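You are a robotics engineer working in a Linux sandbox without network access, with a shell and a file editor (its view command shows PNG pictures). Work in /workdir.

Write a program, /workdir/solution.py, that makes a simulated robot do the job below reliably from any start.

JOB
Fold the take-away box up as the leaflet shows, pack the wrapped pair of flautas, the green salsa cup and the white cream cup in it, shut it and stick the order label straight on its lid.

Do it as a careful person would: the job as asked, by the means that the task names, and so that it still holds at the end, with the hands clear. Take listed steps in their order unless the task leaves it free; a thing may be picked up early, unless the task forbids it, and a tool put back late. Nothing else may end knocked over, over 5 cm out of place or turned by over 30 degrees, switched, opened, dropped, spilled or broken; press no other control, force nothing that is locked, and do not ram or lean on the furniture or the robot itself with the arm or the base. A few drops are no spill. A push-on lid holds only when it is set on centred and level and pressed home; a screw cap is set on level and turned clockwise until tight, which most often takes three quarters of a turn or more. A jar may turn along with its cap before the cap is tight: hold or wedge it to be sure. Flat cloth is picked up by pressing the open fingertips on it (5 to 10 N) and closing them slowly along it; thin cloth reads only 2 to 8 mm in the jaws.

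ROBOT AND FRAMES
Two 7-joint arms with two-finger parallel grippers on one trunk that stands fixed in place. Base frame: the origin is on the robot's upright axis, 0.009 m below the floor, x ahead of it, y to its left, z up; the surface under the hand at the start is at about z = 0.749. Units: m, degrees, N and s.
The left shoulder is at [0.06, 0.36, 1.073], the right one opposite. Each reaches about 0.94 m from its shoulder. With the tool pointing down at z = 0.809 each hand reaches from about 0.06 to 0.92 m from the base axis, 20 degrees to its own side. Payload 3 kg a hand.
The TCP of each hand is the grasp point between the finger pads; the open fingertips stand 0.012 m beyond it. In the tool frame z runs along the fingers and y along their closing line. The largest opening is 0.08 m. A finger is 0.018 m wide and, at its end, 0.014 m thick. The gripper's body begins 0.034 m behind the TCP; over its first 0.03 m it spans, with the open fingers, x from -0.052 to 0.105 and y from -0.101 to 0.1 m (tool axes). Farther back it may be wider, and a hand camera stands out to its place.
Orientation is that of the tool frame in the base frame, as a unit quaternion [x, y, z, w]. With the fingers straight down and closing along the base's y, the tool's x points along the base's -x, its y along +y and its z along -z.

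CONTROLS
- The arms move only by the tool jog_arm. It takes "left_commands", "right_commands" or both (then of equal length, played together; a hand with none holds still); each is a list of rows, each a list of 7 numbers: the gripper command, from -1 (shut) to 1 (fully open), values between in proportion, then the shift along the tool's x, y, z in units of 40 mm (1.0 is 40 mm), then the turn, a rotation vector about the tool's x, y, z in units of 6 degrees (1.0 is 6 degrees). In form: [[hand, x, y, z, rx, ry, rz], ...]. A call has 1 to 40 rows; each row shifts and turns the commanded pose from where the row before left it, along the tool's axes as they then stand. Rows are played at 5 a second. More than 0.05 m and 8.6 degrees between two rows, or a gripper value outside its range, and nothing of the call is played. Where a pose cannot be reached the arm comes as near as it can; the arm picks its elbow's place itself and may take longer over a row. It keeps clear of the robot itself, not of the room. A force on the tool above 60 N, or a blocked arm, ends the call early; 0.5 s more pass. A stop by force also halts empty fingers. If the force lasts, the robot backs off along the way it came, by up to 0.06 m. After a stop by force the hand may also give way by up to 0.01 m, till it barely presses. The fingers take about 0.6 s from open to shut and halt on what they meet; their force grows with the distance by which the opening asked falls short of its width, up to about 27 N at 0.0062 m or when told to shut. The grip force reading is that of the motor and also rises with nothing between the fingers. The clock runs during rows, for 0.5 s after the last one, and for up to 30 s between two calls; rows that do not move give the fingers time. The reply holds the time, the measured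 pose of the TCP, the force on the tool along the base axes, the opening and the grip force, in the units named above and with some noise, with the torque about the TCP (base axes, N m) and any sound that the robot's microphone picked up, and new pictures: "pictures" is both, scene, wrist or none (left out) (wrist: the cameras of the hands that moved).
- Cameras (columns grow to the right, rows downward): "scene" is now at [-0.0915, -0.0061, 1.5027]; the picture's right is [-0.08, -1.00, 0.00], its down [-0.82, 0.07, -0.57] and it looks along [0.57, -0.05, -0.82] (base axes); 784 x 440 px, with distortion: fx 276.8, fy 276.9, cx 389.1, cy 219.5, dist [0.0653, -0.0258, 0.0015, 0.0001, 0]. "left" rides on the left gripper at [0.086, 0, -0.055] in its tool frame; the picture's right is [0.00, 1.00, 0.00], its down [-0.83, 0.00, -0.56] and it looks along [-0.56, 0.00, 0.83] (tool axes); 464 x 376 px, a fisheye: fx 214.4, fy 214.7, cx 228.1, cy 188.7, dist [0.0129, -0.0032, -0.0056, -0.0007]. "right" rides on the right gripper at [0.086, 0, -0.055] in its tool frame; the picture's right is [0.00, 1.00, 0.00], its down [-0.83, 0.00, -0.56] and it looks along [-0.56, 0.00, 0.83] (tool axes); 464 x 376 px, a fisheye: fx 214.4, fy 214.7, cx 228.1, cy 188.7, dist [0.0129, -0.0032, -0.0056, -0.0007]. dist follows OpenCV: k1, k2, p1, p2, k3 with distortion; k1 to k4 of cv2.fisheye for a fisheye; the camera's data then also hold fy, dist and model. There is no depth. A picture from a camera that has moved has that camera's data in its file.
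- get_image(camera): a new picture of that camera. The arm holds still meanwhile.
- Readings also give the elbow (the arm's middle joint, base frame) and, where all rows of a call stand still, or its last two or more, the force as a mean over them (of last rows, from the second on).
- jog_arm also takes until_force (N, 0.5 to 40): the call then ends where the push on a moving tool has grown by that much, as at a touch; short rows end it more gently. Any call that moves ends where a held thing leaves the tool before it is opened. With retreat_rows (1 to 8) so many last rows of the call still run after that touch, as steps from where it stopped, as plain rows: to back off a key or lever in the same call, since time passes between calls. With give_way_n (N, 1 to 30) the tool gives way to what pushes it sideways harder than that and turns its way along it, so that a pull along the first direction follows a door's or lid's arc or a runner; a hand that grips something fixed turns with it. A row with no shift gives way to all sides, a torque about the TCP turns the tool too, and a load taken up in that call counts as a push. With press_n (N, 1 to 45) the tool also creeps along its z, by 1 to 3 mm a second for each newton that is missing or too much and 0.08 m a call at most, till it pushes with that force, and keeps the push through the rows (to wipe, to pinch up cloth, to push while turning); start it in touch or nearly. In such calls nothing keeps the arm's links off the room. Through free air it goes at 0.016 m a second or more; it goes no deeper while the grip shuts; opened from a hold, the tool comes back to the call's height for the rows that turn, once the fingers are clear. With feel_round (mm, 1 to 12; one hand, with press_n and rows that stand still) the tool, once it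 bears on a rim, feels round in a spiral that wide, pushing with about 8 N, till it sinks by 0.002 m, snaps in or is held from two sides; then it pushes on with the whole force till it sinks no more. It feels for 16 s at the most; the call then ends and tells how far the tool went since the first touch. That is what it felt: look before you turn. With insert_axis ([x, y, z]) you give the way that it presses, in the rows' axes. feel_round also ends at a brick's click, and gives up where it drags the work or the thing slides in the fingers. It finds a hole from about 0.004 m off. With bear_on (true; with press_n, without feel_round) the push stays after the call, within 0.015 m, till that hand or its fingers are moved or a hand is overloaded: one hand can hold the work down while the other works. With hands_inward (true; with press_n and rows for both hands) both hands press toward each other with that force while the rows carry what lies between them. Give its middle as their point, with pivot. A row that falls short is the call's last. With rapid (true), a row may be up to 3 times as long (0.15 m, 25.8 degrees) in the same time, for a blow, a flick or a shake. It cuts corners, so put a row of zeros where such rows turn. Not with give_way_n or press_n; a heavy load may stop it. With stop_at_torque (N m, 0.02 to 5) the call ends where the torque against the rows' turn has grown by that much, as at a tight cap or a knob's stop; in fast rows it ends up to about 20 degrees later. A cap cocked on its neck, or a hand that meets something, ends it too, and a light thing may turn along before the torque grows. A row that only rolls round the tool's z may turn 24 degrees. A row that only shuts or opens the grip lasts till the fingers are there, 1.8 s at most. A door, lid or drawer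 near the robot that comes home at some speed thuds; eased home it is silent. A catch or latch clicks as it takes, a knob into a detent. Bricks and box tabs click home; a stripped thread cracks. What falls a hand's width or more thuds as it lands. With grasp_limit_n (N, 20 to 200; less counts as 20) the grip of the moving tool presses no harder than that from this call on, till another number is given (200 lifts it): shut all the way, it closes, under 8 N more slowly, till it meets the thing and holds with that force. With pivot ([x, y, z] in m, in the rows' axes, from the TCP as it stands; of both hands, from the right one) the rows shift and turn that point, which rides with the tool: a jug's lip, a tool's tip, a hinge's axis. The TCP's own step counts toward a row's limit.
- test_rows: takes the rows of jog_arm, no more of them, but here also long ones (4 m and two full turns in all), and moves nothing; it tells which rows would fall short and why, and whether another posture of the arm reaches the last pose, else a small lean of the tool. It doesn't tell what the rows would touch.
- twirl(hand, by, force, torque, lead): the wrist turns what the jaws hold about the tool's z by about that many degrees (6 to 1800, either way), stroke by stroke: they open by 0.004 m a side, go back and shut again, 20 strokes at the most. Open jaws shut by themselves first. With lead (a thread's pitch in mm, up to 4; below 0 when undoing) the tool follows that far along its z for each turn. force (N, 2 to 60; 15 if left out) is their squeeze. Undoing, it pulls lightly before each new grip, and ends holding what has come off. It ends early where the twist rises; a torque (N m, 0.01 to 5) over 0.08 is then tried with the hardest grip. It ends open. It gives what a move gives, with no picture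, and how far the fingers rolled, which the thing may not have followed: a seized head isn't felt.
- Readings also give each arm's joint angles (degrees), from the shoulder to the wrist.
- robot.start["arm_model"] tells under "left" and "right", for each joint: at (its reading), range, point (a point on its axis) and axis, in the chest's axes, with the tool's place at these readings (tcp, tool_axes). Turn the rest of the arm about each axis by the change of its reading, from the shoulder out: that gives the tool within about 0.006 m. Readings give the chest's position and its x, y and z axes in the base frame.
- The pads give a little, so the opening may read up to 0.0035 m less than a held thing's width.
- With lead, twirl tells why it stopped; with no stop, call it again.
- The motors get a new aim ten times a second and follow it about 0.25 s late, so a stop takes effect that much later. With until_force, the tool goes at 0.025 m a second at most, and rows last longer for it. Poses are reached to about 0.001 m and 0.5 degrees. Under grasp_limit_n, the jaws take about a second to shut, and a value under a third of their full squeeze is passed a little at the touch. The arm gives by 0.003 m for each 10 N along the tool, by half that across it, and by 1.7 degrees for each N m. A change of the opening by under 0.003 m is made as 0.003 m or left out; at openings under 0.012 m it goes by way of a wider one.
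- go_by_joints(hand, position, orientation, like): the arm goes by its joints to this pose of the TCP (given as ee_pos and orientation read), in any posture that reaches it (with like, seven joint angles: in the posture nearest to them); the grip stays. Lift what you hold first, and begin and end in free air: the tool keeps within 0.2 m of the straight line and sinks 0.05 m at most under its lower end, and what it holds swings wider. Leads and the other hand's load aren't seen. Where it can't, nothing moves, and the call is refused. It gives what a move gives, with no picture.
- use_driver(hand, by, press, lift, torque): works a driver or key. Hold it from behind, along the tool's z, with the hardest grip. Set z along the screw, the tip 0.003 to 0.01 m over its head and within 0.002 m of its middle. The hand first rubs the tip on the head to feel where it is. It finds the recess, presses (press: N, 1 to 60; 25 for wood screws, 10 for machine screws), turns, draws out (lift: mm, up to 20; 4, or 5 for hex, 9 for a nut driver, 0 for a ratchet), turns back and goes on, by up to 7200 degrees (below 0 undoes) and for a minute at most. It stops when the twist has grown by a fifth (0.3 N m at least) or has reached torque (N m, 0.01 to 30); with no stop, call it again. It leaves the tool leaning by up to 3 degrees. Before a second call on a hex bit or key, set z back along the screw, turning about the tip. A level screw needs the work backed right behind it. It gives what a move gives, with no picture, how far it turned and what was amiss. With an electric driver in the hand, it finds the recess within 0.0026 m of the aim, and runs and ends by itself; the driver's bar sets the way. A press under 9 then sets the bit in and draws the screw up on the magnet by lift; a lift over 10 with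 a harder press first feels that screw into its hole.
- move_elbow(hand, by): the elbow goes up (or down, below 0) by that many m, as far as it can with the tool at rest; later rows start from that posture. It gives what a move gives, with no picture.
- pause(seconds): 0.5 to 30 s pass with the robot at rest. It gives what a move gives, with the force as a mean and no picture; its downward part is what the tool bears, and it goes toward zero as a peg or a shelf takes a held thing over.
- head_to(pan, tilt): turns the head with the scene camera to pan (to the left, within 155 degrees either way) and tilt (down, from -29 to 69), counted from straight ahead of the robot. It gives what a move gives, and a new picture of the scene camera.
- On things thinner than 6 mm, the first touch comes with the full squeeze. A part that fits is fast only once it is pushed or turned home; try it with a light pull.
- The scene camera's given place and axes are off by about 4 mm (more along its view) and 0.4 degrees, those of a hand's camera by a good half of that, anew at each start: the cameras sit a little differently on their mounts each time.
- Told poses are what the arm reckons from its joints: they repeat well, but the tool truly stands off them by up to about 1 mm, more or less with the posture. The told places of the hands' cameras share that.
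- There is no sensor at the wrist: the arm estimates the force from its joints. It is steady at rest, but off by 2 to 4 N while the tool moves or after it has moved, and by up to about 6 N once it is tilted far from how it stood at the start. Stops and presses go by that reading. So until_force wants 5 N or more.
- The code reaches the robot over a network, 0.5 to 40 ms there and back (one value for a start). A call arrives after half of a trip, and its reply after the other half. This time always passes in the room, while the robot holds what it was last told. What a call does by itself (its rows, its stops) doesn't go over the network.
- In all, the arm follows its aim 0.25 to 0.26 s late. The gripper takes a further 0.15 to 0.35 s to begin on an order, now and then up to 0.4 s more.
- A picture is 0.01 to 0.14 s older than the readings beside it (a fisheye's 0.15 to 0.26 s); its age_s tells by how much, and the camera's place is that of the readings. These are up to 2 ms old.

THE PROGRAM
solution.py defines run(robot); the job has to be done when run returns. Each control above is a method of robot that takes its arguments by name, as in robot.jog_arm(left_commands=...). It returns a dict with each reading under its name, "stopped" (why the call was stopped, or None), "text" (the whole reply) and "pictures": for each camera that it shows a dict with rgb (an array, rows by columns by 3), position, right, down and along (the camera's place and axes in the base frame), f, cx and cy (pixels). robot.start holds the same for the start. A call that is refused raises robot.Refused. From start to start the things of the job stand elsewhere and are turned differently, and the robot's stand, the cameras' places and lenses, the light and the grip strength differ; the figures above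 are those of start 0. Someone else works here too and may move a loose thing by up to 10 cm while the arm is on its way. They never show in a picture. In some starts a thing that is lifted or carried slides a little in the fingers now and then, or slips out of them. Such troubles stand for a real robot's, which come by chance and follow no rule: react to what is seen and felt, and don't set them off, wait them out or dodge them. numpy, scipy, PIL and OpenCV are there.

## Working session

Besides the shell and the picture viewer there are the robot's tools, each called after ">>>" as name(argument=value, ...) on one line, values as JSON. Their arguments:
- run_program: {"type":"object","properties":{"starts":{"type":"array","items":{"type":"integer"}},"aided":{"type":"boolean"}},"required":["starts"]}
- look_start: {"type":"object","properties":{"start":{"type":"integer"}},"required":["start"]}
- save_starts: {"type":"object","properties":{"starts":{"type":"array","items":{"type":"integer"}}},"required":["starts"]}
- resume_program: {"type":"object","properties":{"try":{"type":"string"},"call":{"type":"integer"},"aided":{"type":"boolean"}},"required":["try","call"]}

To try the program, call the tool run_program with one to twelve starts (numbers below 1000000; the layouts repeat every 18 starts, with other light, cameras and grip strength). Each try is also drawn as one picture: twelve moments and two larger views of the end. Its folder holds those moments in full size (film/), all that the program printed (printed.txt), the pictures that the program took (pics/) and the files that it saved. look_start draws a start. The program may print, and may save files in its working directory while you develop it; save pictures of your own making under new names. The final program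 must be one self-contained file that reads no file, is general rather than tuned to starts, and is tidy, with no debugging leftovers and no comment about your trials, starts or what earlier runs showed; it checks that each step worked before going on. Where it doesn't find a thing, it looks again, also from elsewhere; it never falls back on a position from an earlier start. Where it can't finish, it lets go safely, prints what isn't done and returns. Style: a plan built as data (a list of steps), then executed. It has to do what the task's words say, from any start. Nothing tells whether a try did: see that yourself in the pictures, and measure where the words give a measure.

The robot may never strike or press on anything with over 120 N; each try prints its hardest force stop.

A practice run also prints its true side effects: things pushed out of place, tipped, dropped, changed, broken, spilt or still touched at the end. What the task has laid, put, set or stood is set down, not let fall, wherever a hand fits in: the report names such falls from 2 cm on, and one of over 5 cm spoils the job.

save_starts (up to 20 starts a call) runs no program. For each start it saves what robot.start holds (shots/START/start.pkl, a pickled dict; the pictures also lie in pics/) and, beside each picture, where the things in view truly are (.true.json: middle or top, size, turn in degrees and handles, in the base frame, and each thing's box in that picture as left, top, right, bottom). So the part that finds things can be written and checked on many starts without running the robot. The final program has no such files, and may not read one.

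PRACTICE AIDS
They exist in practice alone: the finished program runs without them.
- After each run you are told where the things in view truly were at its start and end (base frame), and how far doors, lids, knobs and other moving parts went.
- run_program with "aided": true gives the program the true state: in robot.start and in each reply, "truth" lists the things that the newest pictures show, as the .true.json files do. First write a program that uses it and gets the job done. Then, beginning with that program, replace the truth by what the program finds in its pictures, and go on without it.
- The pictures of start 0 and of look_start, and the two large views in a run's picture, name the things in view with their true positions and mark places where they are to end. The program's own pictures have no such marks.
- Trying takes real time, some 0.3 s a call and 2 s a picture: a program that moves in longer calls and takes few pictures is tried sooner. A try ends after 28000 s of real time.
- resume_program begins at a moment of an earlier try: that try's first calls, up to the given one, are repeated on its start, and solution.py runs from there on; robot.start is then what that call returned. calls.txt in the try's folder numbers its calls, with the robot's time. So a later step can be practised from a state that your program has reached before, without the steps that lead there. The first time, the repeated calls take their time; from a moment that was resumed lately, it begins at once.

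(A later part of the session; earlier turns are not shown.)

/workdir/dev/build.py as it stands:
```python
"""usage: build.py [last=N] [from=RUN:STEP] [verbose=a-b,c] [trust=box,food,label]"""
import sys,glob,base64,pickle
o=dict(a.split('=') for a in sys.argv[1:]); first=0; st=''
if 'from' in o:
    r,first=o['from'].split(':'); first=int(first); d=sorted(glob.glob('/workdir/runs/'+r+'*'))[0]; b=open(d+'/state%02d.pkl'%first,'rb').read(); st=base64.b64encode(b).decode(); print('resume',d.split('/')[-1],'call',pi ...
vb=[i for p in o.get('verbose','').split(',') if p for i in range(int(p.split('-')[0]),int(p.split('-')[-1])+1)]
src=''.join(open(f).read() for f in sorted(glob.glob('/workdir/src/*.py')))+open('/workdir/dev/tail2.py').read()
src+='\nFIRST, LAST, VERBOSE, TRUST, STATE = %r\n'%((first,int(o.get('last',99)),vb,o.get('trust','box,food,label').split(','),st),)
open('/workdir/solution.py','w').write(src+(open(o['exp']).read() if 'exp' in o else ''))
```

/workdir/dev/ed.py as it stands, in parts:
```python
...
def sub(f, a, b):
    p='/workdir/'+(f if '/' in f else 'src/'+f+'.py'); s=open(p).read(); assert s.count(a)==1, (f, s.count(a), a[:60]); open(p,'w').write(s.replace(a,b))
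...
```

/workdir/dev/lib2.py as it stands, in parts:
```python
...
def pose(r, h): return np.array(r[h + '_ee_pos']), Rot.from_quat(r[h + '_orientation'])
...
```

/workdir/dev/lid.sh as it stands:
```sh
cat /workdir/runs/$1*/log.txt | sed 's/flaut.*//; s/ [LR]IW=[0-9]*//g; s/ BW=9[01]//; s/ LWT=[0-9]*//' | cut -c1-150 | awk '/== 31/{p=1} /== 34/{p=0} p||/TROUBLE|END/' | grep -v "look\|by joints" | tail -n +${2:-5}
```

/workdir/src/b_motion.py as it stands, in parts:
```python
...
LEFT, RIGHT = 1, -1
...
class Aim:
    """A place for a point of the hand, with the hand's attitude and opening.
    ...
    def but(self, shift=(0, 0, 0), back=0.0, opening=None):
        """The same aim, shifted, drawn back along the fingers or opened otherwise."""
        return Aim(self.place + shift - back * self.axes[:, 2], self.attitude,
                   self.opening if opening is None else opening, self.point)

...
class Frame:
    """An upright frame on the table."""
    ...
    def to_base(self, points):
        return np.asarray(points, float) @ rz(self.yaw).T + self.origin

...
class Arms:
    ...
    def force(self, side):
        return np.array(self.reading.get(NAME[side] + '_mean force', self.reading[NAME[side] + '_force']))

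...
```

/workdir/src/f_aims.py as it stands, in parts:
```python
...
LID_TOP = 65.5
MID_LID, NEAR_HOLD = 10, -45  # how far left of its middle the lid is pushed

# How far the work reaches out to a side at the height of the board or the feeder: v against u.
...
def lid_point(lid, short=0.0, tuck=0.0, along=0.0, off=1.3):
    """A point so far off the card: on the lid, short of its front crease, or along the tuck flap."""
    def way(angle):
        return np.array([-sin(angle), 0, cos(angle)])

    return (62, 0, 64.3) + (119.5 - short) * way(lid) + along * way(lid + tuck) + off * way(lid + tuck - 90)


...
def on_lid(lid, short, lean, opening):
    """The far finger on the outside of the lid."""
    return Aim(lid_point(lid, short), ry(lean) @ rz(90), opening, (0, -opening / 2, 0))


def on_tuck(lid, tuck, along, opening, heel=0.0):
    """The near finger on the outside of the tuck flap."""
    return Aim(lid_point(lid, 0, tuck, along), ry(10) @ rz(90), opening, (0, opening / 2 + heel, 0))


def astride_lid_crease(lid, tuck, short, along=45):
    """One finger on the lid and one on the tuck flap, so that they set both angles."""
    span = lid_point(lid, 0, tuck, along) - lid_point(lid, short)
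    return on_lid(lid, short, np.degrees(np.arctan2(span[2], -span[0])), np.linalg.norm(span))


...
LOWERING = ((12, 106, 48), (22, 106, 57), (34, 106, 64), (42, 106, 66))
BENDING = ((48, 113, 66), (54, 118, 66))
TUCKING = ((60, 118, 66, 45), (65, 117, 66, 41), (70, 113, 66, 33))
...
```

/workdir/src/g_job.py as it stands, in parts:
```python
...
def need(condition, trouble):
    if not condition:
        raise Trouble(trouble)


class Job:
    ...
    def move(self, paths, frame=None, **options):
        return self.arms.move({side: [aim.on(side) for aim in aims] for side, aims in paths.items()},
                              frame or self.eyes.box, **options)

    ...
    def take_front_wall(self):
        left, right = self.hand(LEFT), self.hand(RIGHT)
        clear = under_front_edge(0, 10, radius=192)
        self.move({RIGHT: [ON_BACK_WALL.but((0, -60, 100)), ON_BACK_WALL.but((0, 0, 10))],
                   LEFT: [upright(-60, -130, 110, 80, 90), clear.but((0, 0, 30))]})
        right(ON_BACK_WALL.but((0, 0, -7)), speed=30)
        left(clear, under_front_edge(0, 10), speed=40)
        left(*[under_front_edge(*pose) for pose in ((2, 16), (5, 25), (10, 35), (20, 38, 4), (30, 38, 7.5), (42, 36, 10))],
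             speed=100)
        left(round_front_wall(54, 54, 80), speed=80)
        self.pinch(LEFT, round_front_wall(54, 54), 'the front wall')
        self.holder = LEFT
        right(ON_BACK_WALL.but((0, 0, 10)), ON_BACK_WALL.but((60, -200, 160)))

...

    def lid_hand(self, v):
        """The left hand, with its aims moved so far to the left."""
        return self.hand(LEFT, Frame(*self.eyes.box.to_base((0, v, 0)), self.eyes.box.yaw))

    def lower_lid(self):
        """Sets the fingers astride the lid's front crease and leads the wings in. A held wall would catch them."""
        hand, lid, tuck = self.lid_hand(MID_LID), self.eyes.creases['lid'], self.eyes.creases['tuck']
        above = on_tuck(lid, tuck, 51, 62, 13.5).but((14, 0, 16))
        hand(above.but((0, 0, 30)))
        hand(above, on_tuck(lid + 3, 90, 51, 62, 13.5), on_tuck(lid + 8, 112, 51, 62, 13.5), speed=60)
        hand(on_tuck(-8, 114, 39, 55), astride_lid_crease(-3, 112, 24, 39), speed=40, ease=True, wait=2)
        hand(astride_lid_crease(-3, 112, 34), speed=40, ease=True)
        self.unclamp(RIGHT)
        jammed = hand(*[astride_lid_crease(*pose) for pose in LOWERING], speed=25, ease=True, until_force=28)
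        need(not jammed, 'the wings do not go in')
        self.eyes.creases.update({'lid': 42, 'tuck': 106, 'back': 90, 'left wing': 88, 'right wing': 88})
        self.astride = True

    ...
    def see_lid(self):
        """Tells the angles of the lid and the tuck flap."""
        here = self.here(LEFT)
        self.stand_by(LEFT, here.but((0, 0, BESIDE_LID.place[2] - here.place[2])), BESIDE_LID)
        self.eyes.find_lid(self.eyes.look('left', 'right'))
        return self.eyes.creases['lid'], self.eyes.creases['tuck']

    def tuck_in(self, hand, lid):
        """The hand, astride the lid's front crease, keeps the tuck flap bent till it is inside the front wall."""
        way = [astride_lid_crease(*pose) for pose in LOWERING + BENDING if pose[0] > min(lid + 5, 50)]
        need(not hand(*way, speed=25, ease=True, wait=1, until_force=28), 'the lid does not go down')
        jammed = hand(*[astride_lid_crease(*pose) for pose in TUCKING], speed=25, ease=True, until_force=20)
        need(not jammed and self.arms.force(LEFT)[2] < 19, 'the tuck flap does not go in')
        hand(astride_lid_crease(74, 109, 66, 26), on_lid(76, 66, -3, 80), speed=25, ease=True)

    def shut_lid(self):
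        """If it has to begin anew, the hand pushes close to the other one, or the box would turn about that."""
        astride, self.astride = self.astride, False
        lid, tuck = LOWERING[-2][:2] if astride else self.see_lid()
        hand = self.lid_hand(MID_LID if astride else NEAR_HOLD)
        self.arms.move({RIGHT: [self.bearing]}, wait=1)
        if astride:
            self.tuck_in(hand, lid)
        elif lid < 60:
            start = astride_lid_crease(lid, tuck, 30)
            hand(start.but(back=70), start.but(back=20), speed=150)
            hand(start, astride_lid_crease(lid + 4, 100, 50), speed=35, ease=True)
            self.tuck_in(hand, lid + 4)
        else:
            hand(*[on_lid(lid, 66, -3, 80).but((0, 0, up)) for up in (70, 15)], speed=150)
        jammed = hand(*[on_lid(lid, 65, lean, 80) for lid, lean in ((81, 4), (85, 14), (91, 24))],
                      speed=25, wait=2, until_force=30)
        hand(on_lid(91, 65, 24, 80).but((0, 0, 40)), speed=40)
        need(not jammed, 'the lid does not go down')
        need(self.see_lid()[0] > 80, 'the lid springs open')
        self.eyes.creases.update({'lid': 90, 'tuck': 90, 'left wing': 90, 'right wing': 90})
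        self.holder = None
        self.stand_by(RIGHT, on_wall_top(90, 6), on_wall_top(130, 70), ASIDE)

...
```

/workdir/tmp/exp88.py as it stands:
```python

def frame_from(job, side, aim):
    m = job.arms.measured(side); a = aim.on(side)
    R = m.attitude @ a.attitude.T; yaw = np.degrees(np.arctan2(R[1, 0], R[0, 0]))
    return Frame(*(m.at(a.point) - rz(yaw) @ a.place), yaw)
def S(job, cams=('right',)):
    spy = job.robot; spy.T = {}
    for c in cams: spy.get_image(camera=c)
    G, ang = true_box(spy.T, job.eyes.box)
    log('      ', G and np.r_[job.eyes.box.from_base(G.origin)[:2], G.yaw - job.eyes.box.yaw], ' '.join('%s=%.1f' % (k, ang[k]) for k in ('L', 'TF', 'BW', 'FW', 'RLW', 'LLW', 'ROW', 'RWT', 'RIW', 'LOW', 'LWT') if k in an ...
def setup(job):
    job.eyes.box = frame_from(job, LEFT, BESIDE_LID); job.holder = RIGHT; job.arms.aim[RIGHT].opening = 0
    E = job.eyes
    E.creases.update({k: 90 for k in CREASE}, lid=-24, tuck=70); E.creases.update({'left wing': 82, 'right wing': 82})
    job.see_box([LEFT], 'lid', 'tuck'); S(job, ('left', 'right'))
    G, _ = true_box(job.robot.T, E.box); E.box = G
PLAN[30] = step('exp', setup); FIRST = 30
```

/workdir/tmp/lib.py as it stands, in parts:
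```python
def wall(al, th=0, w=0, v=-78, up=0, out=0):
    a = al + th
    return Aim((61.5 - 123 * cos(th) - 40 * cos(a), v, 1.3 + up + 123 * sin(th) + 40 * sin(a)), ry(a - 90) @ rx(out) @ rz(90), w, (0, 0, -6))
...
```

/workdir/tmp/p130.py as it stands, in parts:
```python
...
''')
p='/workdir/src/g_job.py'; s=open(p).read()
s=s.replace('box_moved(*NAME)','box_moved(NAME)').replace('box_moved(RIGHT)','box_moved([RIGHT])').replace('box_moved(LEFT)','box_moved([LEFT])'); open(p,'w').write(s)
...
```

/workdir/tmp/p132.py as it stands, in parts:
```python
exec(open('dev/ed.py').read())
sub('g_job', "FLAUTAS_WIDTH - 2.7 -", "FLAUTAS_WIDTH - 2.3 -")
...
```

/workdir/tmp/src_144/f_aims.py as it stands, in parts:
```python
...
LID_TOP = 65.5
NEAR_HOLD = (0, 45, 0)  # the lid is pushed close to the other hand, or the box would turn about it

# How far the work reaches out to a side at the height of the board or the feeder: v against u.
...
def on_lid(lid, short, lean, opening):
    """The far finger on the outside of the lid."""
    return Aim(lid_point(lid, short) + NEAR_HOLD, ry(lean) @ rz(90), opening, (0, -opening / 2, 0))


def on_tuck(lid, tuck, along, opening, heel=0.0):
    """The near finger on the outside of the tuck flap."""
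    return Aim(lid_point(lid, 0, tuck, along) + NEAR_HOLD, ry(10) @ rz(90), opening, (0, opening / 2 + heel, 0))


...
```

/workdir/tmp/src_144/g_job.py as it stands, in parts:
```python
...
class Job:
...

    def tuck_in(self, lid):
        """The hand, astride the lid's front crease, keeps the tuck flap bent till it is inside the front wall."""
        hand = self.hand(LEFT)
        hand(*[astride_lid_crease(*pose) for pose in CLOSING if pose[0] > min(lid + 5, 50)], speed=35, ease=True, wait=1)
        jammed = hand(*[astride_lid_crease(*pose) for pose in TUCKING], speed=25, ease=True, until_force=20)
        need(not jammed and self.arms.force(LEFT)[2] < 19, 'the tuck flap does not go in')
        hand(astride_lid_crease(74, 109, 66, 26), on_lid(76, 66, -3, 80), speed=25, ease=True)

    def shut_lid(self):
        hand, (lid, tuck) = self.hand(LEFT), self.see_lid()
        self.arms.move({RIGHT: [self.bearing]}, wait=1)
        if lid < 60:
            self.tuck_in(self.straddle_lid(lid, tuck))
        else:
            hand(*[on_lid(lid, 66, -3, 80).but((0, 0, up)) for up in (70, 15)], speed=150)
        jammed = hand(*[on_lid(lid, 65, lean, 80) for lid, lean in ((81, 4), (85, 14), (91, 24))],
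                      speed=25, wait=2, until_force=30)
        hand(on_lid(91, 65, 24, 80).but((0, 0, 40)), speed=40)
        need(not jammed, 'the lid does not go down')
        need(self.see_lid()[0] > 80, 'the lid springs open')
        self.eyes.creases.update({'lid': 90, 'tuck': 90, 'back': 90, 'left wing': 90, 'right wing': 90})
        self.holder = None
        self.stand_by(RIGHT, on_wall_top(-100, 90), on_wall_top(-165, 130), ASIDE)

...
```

```bash
cd /workdir; rm -rf tmp/src_157; cp -r src tmp/src_157
python - <<'E'
exec(open('dev/ed.py').read())
sub('g_job','''    def lid_hand(self, v):
        """The left hand, with its aims moved so far to the left."""
        return self.hand(LEFT, Frame(*self.eyes.box.to_base((0, v, 0)), self.eyes.box.yaw))

''','')
sub('g_job',"self.lid_hand(MID_LID), self","self.hand(LEFT), self")
sub('g_job',"for pose in LOWERING], speed=25, ease=True, until_force=28)","for pose in LOWERING], speed=25, ease=True, until_force=40)")
s=open('src/g_job.py').read()
a=s.index('    def tuck_in(self'); b=s.index("        jammed = hand(*[on_lid(lid, 65, lean, 80)")
s=s[:a]+'''    def tuck_in(self, lid):
        """The hand, astride the lid's front crease, keeps the tuck flap bent till it is inside the front wall."""
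        hand = self.hand(LEFT)
        way = [astride_lid_crease(*pose) for pose in LOWERING + BENDING if pose[0] >= min(lid, 50)]
        need(not hand(*way, speed=25, ease=True, wait=1, until_force=30), 'the lid does not go down')
        jammed = hand(*[astride_lid_crease(*pose) for pose in TUCKING], speed=25, ease=True, until_force=20)
        need(not jammed and self.arms.force(LEFT)[2] < 19, 'the tuck flap does not go in')
        hand(astride_lid_crease(74, 109, 66, 26), on_lid(76, 66, -3, 80), speed=25, ease=True)

    def shut_lid(self):
        hand, astride, self.astride = self.hand(LEFT), self.astride, False
        lid, tuck = LOWERING[-1][:2] if astride else self.see_lid()
        self.arms.move({RIGHT: [self.bearing]}, wait=1)
        if astride:
            self.tuck_in(lid)
        elif lid < 60:
            start = astride_lid_crease(lid, tuck, 30)
            hand(start.but(back=70), start.but(back=20), speed=150)
            hand(start, astride_lid_crease(lid + 4, 100, 50), speed=35, ease=True)
            self.tuck_in(lid + 9)
        else:
            hand(*[on_lid(lid, 66, -3, 80).but((0, 0, up)) for up in (70, 15)], speed=150)
'''+s[b:]
open('src/g_job.py','w').write(s)
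sub('f_aims',"MID_LID, NEAR_HOLD = 10, -45  # how far left of its middle the lid is pushed\n","NEAR_HOLD = (0, 45, 0)  # the lid is pushed close to the other hand, or the box would turn about it\n")
sub('f_aims',"Aim(lid_point(lid, short), ","Aim(lid_point(lid, short) + NEAR_HOLD, ")
sub('f_aims',"Aim(lid_point(lid, 0, tuck, along), ","Aim(lid_point(lid, 0, tuck, along) + NEAR_HOLD, ")
E
grep -n "def find_lid" -A22 src/e_find.py; python dev/build.py last=34 verbose=31-33 trust=box exp=tmp/exp88.py
```

```text
116:    def find_lid(self, views):
117-        """Measures the box with its lid and tuck flap, however far the lid stands open."""
118-        def shape(values):
119-            return box_faces(self.box, {**self.creases, 'lid': values[0], 'tuck': values[1]})
120-
121-        guesses = ((-25, 70), (0, 70), (20, 70), (38, 70), (55, 60), (72, 100), (90, 90))
122-        fit = max((Fit(views, shape, guess, [12, 12], 'green') for guess in guesses), key=lambda f: f.share)
123-        self.creases.update(zip(('lid', 'tuck'), fit.values))
124-        self.find_box(views, 'lid', 'tuck')
125-
126-    def find_board(self, views, middle, reach=160):
127-        """The corners of the board that the food lies on."""
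128-        def shape(values):
129-            x, y, yaw, length, width = values
130-            return [Frame(x, y, middle[2], yaw).to_base(rectangle(-length, length, -width, width, z)) for z in (0, -BOARD)]
131-
132-        frame, score = scan(views, PATTERNS['board'], middle, reach, range(-90, 90, 6), 5.0)
133-        if score < 0.35:
134-            return None
135-        fit = Fit(views, shape, [*frame.origin[:2], frame.yaw, 86, 101], [15, 15, 6, 10, 10], 'pink', (24, 14, 8, 4))
136-        return shape(fit.values)[0]
137-
138-    def depth_on_board(self, place):
```

>>> resume_program(try="144_start88", call=390, aided=true)

```text
start 88: the program ran to its end; ended at 632 s after 70 calls; force stops 0; side effects: none; picture: runs/158_start88/film.png
truly, at the start (base frame, m): take-away box middle [0.429, -0.102, 0.738], turned -96.0 degrees; wrapped pair of flautas middle [0.469, 0.309, 0.757], turned -12.0 degrees; take-away box inside top [0.433, -0.103, 0.739], turned -96.0 degrees; green salsa cup middle [0.41, 0.23, 0.758], turned -12.0 degrees; white cream cup middle [0.49, 0.213, 0.758], turned -12.0 degrees; order label middle [0.426, -0.557, 0.811], turned -72.0 degrees; take-away box right lid wing middle [0.602, -0.232, 0.738], turned to 0.0 degrees (shut 90.0, open 0.0); pink prep board middle [0.458, 0.258, 0.74], turned -12.0 degrees; take-away box right back ear middle [0.507, -0.234, 0.738], turned to 0.0 degrees (shut 90.0, open 0.0); take-away box left inner wall middle [0.451, 0.096, 0.738], turned to 0.0 degrees (shut 90.0, open 0.0); take-away box lid middle [0.613, -0.122, 0.738], turned to -0.0 degrees (shut 90.0, open 0.0); take-away box tuck flap middle [0.7, -0.132, 0.738], turned to -0.0 degrees (shut 90.0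, open 0.0); take-away box left wall top middle [0.447, 0.062, 0.738], turned to 0.0 degrees (shut 90.0, open 0.0); take-away box back wall middle [0.522, -0.112, 0.738], turned to -0.0 degrees (shut 90.0, open 0.0); take-away box right wall top middle [0.412, -0.266, 0.738], turned to 0.0 degrees (shut 90.0, open 0.0); take-away box left outer wall middle [0.443, 0.027, 0.738], turned to 0.0 degrees (shut 90.0, open 0.0)
truly, at the end (base frame, m): order label middle [0.426, -0.557, 0.811], turned -72.0 degrees; take-away box right wall top middle [0.449, -0.112, 0.801], turned to 94.9 degrees (shut 90.0, open 0.0); take-away box lid middle [0.445, -0.017, 0.8], turned to 89.8 degrees (shut 90.0, open 0.0); take-away box left wall top middle [0.441, 0.078, 0.801], turned to 91.1 degrees (shut 90.0, open 0.0); take-away box back wall middle [0.506, -0.014, 0.769], turned to 91.1 degrees (shut 90.0, open 0.0); take-away box right outer wall middle [0.449, -0.115, 0.77], turned to 89.6 degrees (shut 90.0, open 0.0); take-away box right lid wing middle [0.448, -0.104, 0.776], turned to 88.1 degrees (shut 90.0, open 0.0); take-away box right inner wall middle [0.449, -0.109, 0.769], turned to 85.3 degrees (shut 90.0, open 0.0); take-away box left inner wall middle [0.442, 0.075, 0.77], turned to 88.3 degrees (shut 90.0, open 0.0); take-away box left outer wall middle [0.441, 0.082, 0.77], turned to 89.6 degrees (shut 90.0, open 0.0); take-away box tuck flap middle [0.386, -0.019, 0.771], turned to 89.8 degrees (shut 90.0, open 0.0); take-away box front wall middle [0.383, -0.019, 0.769], turned to 89.3 degrees (shut 90.0, open 0.0); pink prep board middle [0.458, 0.258, 0.74], turned -12.0 degrees; label feeder middle [0.451, -0.549, 0.774], turned -72.0 degrees; box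 leaflet middle [0.892, -0.056, 0.869], turned -93.0 degrees; striped tortilla cloth middle [0.695, 0.37, 0.754], its own corners [[0.8, 0.332, 0.74], [0.75, 0.413, 0.743], [0.646, 0.344, 0.744], [0.732, 0.366, 0.759]], 19% lying open
truly, parts that move: take-away box right lid wing turns from 90 (shut) to 0 (open) degrees: 0 at the start, 0 to 88.1 on the way, 88.1 at the end; take-away box right back ear turns from 90 (shut) to 0 (open) degrees: 0 at the start, 0 to 0 on the way, 0 at the end; take-away box left inner wall turns from 90 (shut) to 0 (open) degrees: 0 at the start, 0 to 89.2 on the way, 88.3 at the end; take-away box lid turns from 90 (shut) to 0 (open) degrees: -0 at the start, -27.1 to 89.8 on the way, 89.8 at the end; take-away box tuck flap turns from 90 (shut) to 0 (open) degrees: -0 at the start, -0 to 118.6 on the way, 89.8 at the end; take-away box left wall top turns from 90 (shut) to 0 (open) degrees: 0 at the start, 0 to 91.1 on the way, 91.1 at the end; take-away box back wall turns from 90 (shut) to 0 (open) degrees: -0 at the start, -0 to 91.2 on the way, 91.1 at the end; take-away box right wall top turns from 90 (shut) to 0 (open) degrees: 0 at the start, 0 to 94.9 on the way, 94.9 at the end
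```

```bash
cd /workdir && sh dev/lid.sh 158 8; python dev/build.py from=134:31 last=34 verbose=31-33 trust=
```

```text
 t580 R[-20 -205 170] w79.7  :: box[0 0 0] y0 t0 LLW=81 RLW=80 RWT=84 TF=113 
 t586 L[27 -45 105] d[1 0 2] w69.2 F[-1 -1 7]  :: box[0 0 0] y0 t0 L=38 LLW=87 RLW=87 RWT=95 TF=109 
== 32 hold the box down @21
 t586 R[-20 -205 170] w79.7  :: box[0 0 0] y0 t0 L=38 LLW=87 RLW=87 RWT=95 TF=109 
   box [448 -18 0] moved 2 err [-1.4  0.3  0.1] L 38/38 TF 106/109
 t591 R[-46 -94 80] w0.0  :: box[1 -0 0] y-0 t0 L=38 LLW=87 RLW=87 RWT=95 TF=109 
 t593 R[-46 -94 58] d[0 1 6] w0.0 stopped in row 8 (right hand): TOUCH :: box[1 -0 0] y-0 t0 L=38 LLW=87 RLW=87 RWT=95 TF=109 
 t594 R[-46 -92 71] d[-0 -0 2] w0.0 F[0 0 9]  :: box[1 -0 0] y-0 t0 L=38 LLW=87 RLW=87 RWT=95 TF=109 
== 33 shut the lid @31
 t595 R[402 -112 805] d[0 1 5] w0.0 F[-1 2 19]  :: FR[-1 2 19] box[1 -0 0] y-0 t0 L=38 LLW=87 RLW=87 RWT=95 TF=108 ROW=89.6 
 t597 L[19 -45 97] w62.3  :: FR[-2 4 19] box[-1 -0 0] y1 t0 L=52 LLW=88 RLW=88 RWT=95 TF=119 ROW=89.6 
 t599 L[12 -45 84] d[1 0 3] w62.8 g4 F[-1 1 7]  :: FR[-2 3 19] box[-1 -0 0] y1 t0 L=64 LLW=88 RLW=88 RWT=95 TF=116 ROW=89.6 
 t600 L[10 -45 79] d[4 1 3] w80.0 F[9 1 2]  :: FR[-2 4 19] box[-2 1 0] y2 t0 L=69 RLW=88 RWT=95 TF=103 ROW=89.6 
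 t602 L[7 -45 65] d[3 1 6] w79.4 F[-1 4 14]  :: FR[-2 4 18] box[-3 1 0] y2 t0 L=86 RLW=88 RWT=95 TF=93 ROW=89.6 
 t604 L[7 -45 105] w80.0  :: FR[-2 4 18] box[-3 1 0] y2 t0 L=87 RLW=88 RWT=95 TF=93 ROW=89.6 
 t607 L[70 150 215] d[0 -2 -1] w80.0  :: FR[-2 4 18] box[-3 1 0] y2 t0 L=86 RLW=88 RWT=95 TF=93 ROW=89.6 
   box [446 -18 2] moved 4 err [ 1.2 -0.7  0.3] L 88/86 TF 101/93
 t613 R[-20 -205 170] w80.0  :: FR[-1 1 1] box[-1 1 0] y-0 t0 L=86 RLW=88 RWT=95 TF=93 ROW=89.6 
END box[1 0 0] y0 t0 L=90 RLW=88 RWT=95 
resume 134_start74 call 394
```

>>> resume_program(try="134_start74", call=394, aided=true)

```text
start 74: the program ran to its end; ended at 624 s after 57 calls; force stops 0; side effects: none; picture: runs/159_start74/film.png
truly, at the start (base frame, m): take-away box middle [0.484, -0.249, 0.751], turned -120.0 degrees; wrapped pair of flautas middle [0.453, 0.158, 0.77], turned 64.0 degrees; take-away box inside top [0.487, -0.251, 0.753], turned -120.0 degrees; green salsa cup middle [0.526, 0.074, 0.769], turned 64.0 degrees; white cream cup middle [0.563, 0.151, 0.769], turned 64.0 degrees; order label middle [0.526, -0.589, 0.825], turned -68.0 degrees; take-away box right outer wall middle [0.418, -0.361, 0.751], turned to 0.0 degrees (shut 90.0, open 0.0); take-away box right wall top middle [0.4, -0.391, 0.751], turned to 0.0 degrees (shut 90.0, open 0.0); take-away box right back ear middle [0.501, -0.401, 0.751], turned to 0.0 degrees (shut 90.0, open 0.0); take-away box right front ear middle [0.343, -0.308, 0.751], turned to -0.0 degrees (shut 90.0, open 0.0); pink prep board middle [0.506, 0.132, 0.754], turned 64.0 degrees; take-away box back wall middle [0.564, -0.296, 0.751], turned to -0.0 degrees (shut 90.0, open 0.0); take-away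 box front wall middle [0.404, -0.202, 0.751], turned to 0.0 degrees (shut 90.0, open 0.0); take-away box right inner wall middle [0.383, -0.42, 0.751], turned to 0.0 degrees (shut 90.0, open 0.0); take-away box left front ear middle [0.467, -0.097, 0.751], turned to -0.0 degrees (shut 90.0, open 0.0); take-away box right lid wing middle [0.588, -0.438, 0.751], turned to 0.0 degrees (shut 90.0, open 0.0)
truly, at the end (base frame, m): order label middle [0.526, -0.589, 0.825], turned -68.0 degrees; take-away box right wall top middle [0.444, -0.221, 0.815], turned to 88.4 degrees (shut 90.0, open 0.0); take-away box lid middle [0.444, -0.126, 0.812], turned to 91.0 degrees (shut 90.0, open 0.0); take-away box left wall top middle [0.443, -0.03, 0.815], turned to 87.5 degrees (shut 90.0, open 0.0); take-away box back wall middle [0.504, -0.125, 0.783], turned to 91.2 degrees (shut 90.0, open 0.0); take-away box right outer wall middle [0.444, -0.224, 0.783], turned to 89.6 degrees (shut 90.0, open 0.0); take-away box right lid wing middle [0.444, -0.213, 0.789], turned to 88.9 degrees (shut 90.0, open 0.0); take-away box right inner wall middle [0.444, -0.217, 0.784], turned to 91.1 degrees (shut 90.0, open 0.0); take-away box left lid wing middle [0.443, -0.038, 0.789], turned to 89.1 degrees (shut 90.0, open 0.0); take-away box left inner wall middle [0.443, -0.034, 0.784], turned to 91.9 degrees (shut 90.0, open 0.0); take-away box left outer wall middle [0.443, -0.027, 0.783], turned to 89.6 degrees (shut 90.0, open 0.0); take-away box tuck flap middle [0.384, -0.126, 0.782], turned to 88.6 degrees (shut 90.0, open 0.0); take-away box front wall middle [0.381, -0.126, 0.783], turned to 89.2 degrees (shut 90.0, open 0.0); pink prep board middle [0.506, 0.132, 0.754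], turned 64.0 degrees; label feeder middle [0.55, -0.579, 0.787], turned -68.0 degrees; box leaflet middle [0.913, -0.268, 0.883], turned -96.0 degrees
truly, parts that move: take-away box right outer wall turns from 90 (shut) to 0 (open) degrees: 0 at the start, 0 to 90.3 on the way, 89.6 at the end; take-away box right wall top turns from 90 (shut) to 0 (open) degrees: 0 at the start, 0 to 89.3 on the way, 88.4 at the end; take-away box right back ear turns from 90 (shut) to 0 (open) degrees: 0 at the start, 0 to 0 on the way, 0 at the end; take-away box right front ear turns from 90 (shut) to 0 (open) degrees: -0 at the start, -0 to 89.5 on the way, 89.5 at the end; take-away box back wall turns from 90 (shut) to 0 (open) degrees: -0 at the start, -0 to 91.2 on the way, 91.2 at the end; take-away box front wall turns from 90 (shut) to 0 (open) degrees: 0 at the start, 0 to 89.6 on the way, 89.2 at the end; take-away box right inner wall turns from 90 (shut) to 0 (open) degrees: 0 at the start, 0 to 91.2 on the way, 91.1 at the end; take-away box left front ear turns from 90 (shut) to 0 (open) degrees: -0 at the start, -0 to -0 on the way, -0 at the end
```

```bash
cd /workdir && sh dev/lid.sh 159 8
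```

```text
 t587 R[-20 -205 170] w80.0  :: box[1 3 1] y0 t0 LLW=80 RLW=81 RWT=88 TF=112 
 t591 L[27 -45 105] d[0 0 2] w69.6 F[0 -1 5]  :: box[-1 3 1] y-1 t0 L=38 LLW=87 RLW=87 RWT=88 TF=110 
== 32 hold the box down @410
 t593 R[-20 -205 170] w80.0  :: box[-1 3 1] y-1 t0 L=38 LLW=87 RLW=87 RWT=88 TF=109 
   box [449 -128 -1] moved 2 err [ 1.8 -1.7  0. ] L 40/38 TF 106/109
 t598 R[-46 -94 80] w0.0  :: box[-1 2 1] y-0 t0 L=38 LLW=87 RLW=87 RWT=88 TF=109 
 t600 R[-46 -94 58] d[0 -1 7] w0.0 stopped in row 8 (right hand): TOUCH :: box[-2 2 1] y-0 t0 L=38 LLW=87 RLW=87 RWT=88 TF=109 
 t601 R[-46 -94 72] d[0 0 2] w0.0 F[1 1 13]  :: box[-2 2 1] y-0 t0 L=38 LLW=87 RLW=87 RWT=88 TF=109 
== 33 shut the lid @420
 t602 R[402 -222 819] d[0 0 5] w0.0 F[1 1 20]  :: FR[1 1 20] box[-2 2 1] y-0 t0 L=38 LLW=87 RLW=88 RWT=88 TF=109 ROW=90.1 
 t604 L[19 -45 97] w61.7  :: FR[1 1 20] box[-3 2 1] y-0 t0 L=53 LLW=88 RWT=88 TF=121 ROW=90.0 
 t605 L[12 -45 84] d[1 -0 4] w62.4 g3 F[1 3 12]  :: FR[1 1 20] box[-3 2 1] y-0 t0 L=62 LLW=88 RWT=88 TF=120 ROW=90.0 
 t607 L[10 -45 79] d[3 1 1] w80.0 F[4 1 5]  :: FR[1 2 20] box[-4 3 1] y1 t0 L=71 RWT=88 TF=102 ROW=90.1 
 t609 L[7 -45 65] d[3 0 5] w79.6 F[-3 4 12]  :: FR[1 2 20] box[-6 2 1] y1 t0 L=91 RWT=88 ROW=90.1 
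 t610 L[7 -45 105] w80.0  :: FR[1 2 20] box[-6 2 1] y1 t0 L=91 RWT=88 ROW=90.1 
 t614 L[70 150 215] d[-0 -1 -2] w80.0  :: FR[-0 2 20] box[-6 2 1] y1 t0 L=91 RWT=88 ROW=90.3 
   box [443 -127 0] moved 7 err [ 0.1 -1.4  0.5] L 92/91 TF 99/89
 t620 R[-20 -205 170] w80.0  :: FR[-1 -1 -2] box[-0 1 1] y-0 t0 L=91 RWT=88 ROW=89.6 
END box[-0 1 1] y-0 t0 L=91 RWT=88 
```

```bash
cd /workdir && cat src/*.py > solution.py && python -c "import ast;ast.parse(open('solution.py').read())" && wc -l solution.py && cat src/h_plan.py
```

```text
1733 solution.py


# ---------------------------------------------------------------- the plan

Step = namedtuple('Step', 'what action arguments tries')


def step(what, action, *arguments, tries=1):
    return Step(what, action, arguments, tries)


PLAN = [
    step('survey the table', Job.survey, tries=2),
    step('slide the flat box to the table edge', Job.slide_to_edge, tries=4),
    step('take the front wall', Job.take_front_wall),
    step('bend the back and front walls up', Job.bend_back_wall),
    step('hold the front wall', Job.hold_front_wall),
    step('fold the right ears', Job.fold_ears, RIGHT, tries=2),
    step('raise the right side', Job.raise_side, RIGHT),
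    step('lock the right side', Job.lock_first_side),
    step('change hands', Job.change_hands),
    step('fold the left ears', Job.fold_ears, LEFT, tries=2),
    step('raise the left side', Job.raise_side, LEFT),
    step('lock the left side', Job.lock_second_side),
    step('let go', Job.unclamp, LEFT),
    step('hold the left wall', Job.clamp, LEFT, tries=3),
    step('make room', Job.carry, LEFT, SHUT_BOX, WING_WORK),
    step('fold the right wing', Job.fold_wing, RIGHT, tries=3),
    step('let go', Job.unclamp, LEFT),
    step('hold the right wall', Job.clamp, RIGHT, tries=3),
    step('make room', Job.carry, RIGHT, OVER_BOARD, WALL_GRIP),
    step('fold the left wing', Job.fold_wing, LEFT, tries=3),
    step('make room', Job.carry, RIGHT, PACKING, WALL_GRIP),
    step('fold the tuck flap', Job.fold_tuck),
    step('let go', Job.unclamp, RIGHT),
    step('pack the flautas', Job.pack_flautas, tries=4),
    step('push the flautas to the back', Job.push_flautas, tries=3),
    step('pack the salsa cup', Job.pack_cup, SALSA, RIGHT, tries=4),
    step('push the salsa cup aside', Job.push_salsa, tries=3),
    step('pack the cream cup', Job.pack_cup, CREAM, LEFT, tries=4),
    step('hold the right wall', Job.clamp, RIGHT, tries=3),
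    step('make room', Job.carry, RIGHT, SHUT_BOX, LABEL_WORK),
    step('raise the lid', Job.raise_lid, tries=2),
    step('lower the lid', Job.lower_lid),
    step('hold the box down', Job.hold_down, tries=3),
    step('shut the lid', Job.shut_lid, tries=3),
    step('check the lid', Job.check_lid),
    step('take the label', Job.take_label, tries=2),
    step('lay the label', Job.lay_label),
    step('press the label', Job.press_label, tries=3),
    step('check the lid', Job.check_lid),
]


def perform(job, planned):
    """Tries a step as often as the plan allows. Tells whether it worked."""
    for attempt in range(planned.tries):
        try:
            if attempt:
                job.back_off()
            planned.action(job, *planned.arguments)
            return True
        except (Trouble, job.robot.Refused, ValueError, cv2.error) as trouble:
            print(f'Trying to {planned.what}: {trouble}')
    return False


def run(robot):
    job = Job(robot)
    for index, planned in enumerate(PLAN):
        if not perform(job, planned):
            print('Not done:', ', '.join(later.what for later in PLAN[index:]))
            perform(job, step('let go', Job.give_up, tries=2))
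            return
    print('The box is folded, packed, shut and labelled.')
```

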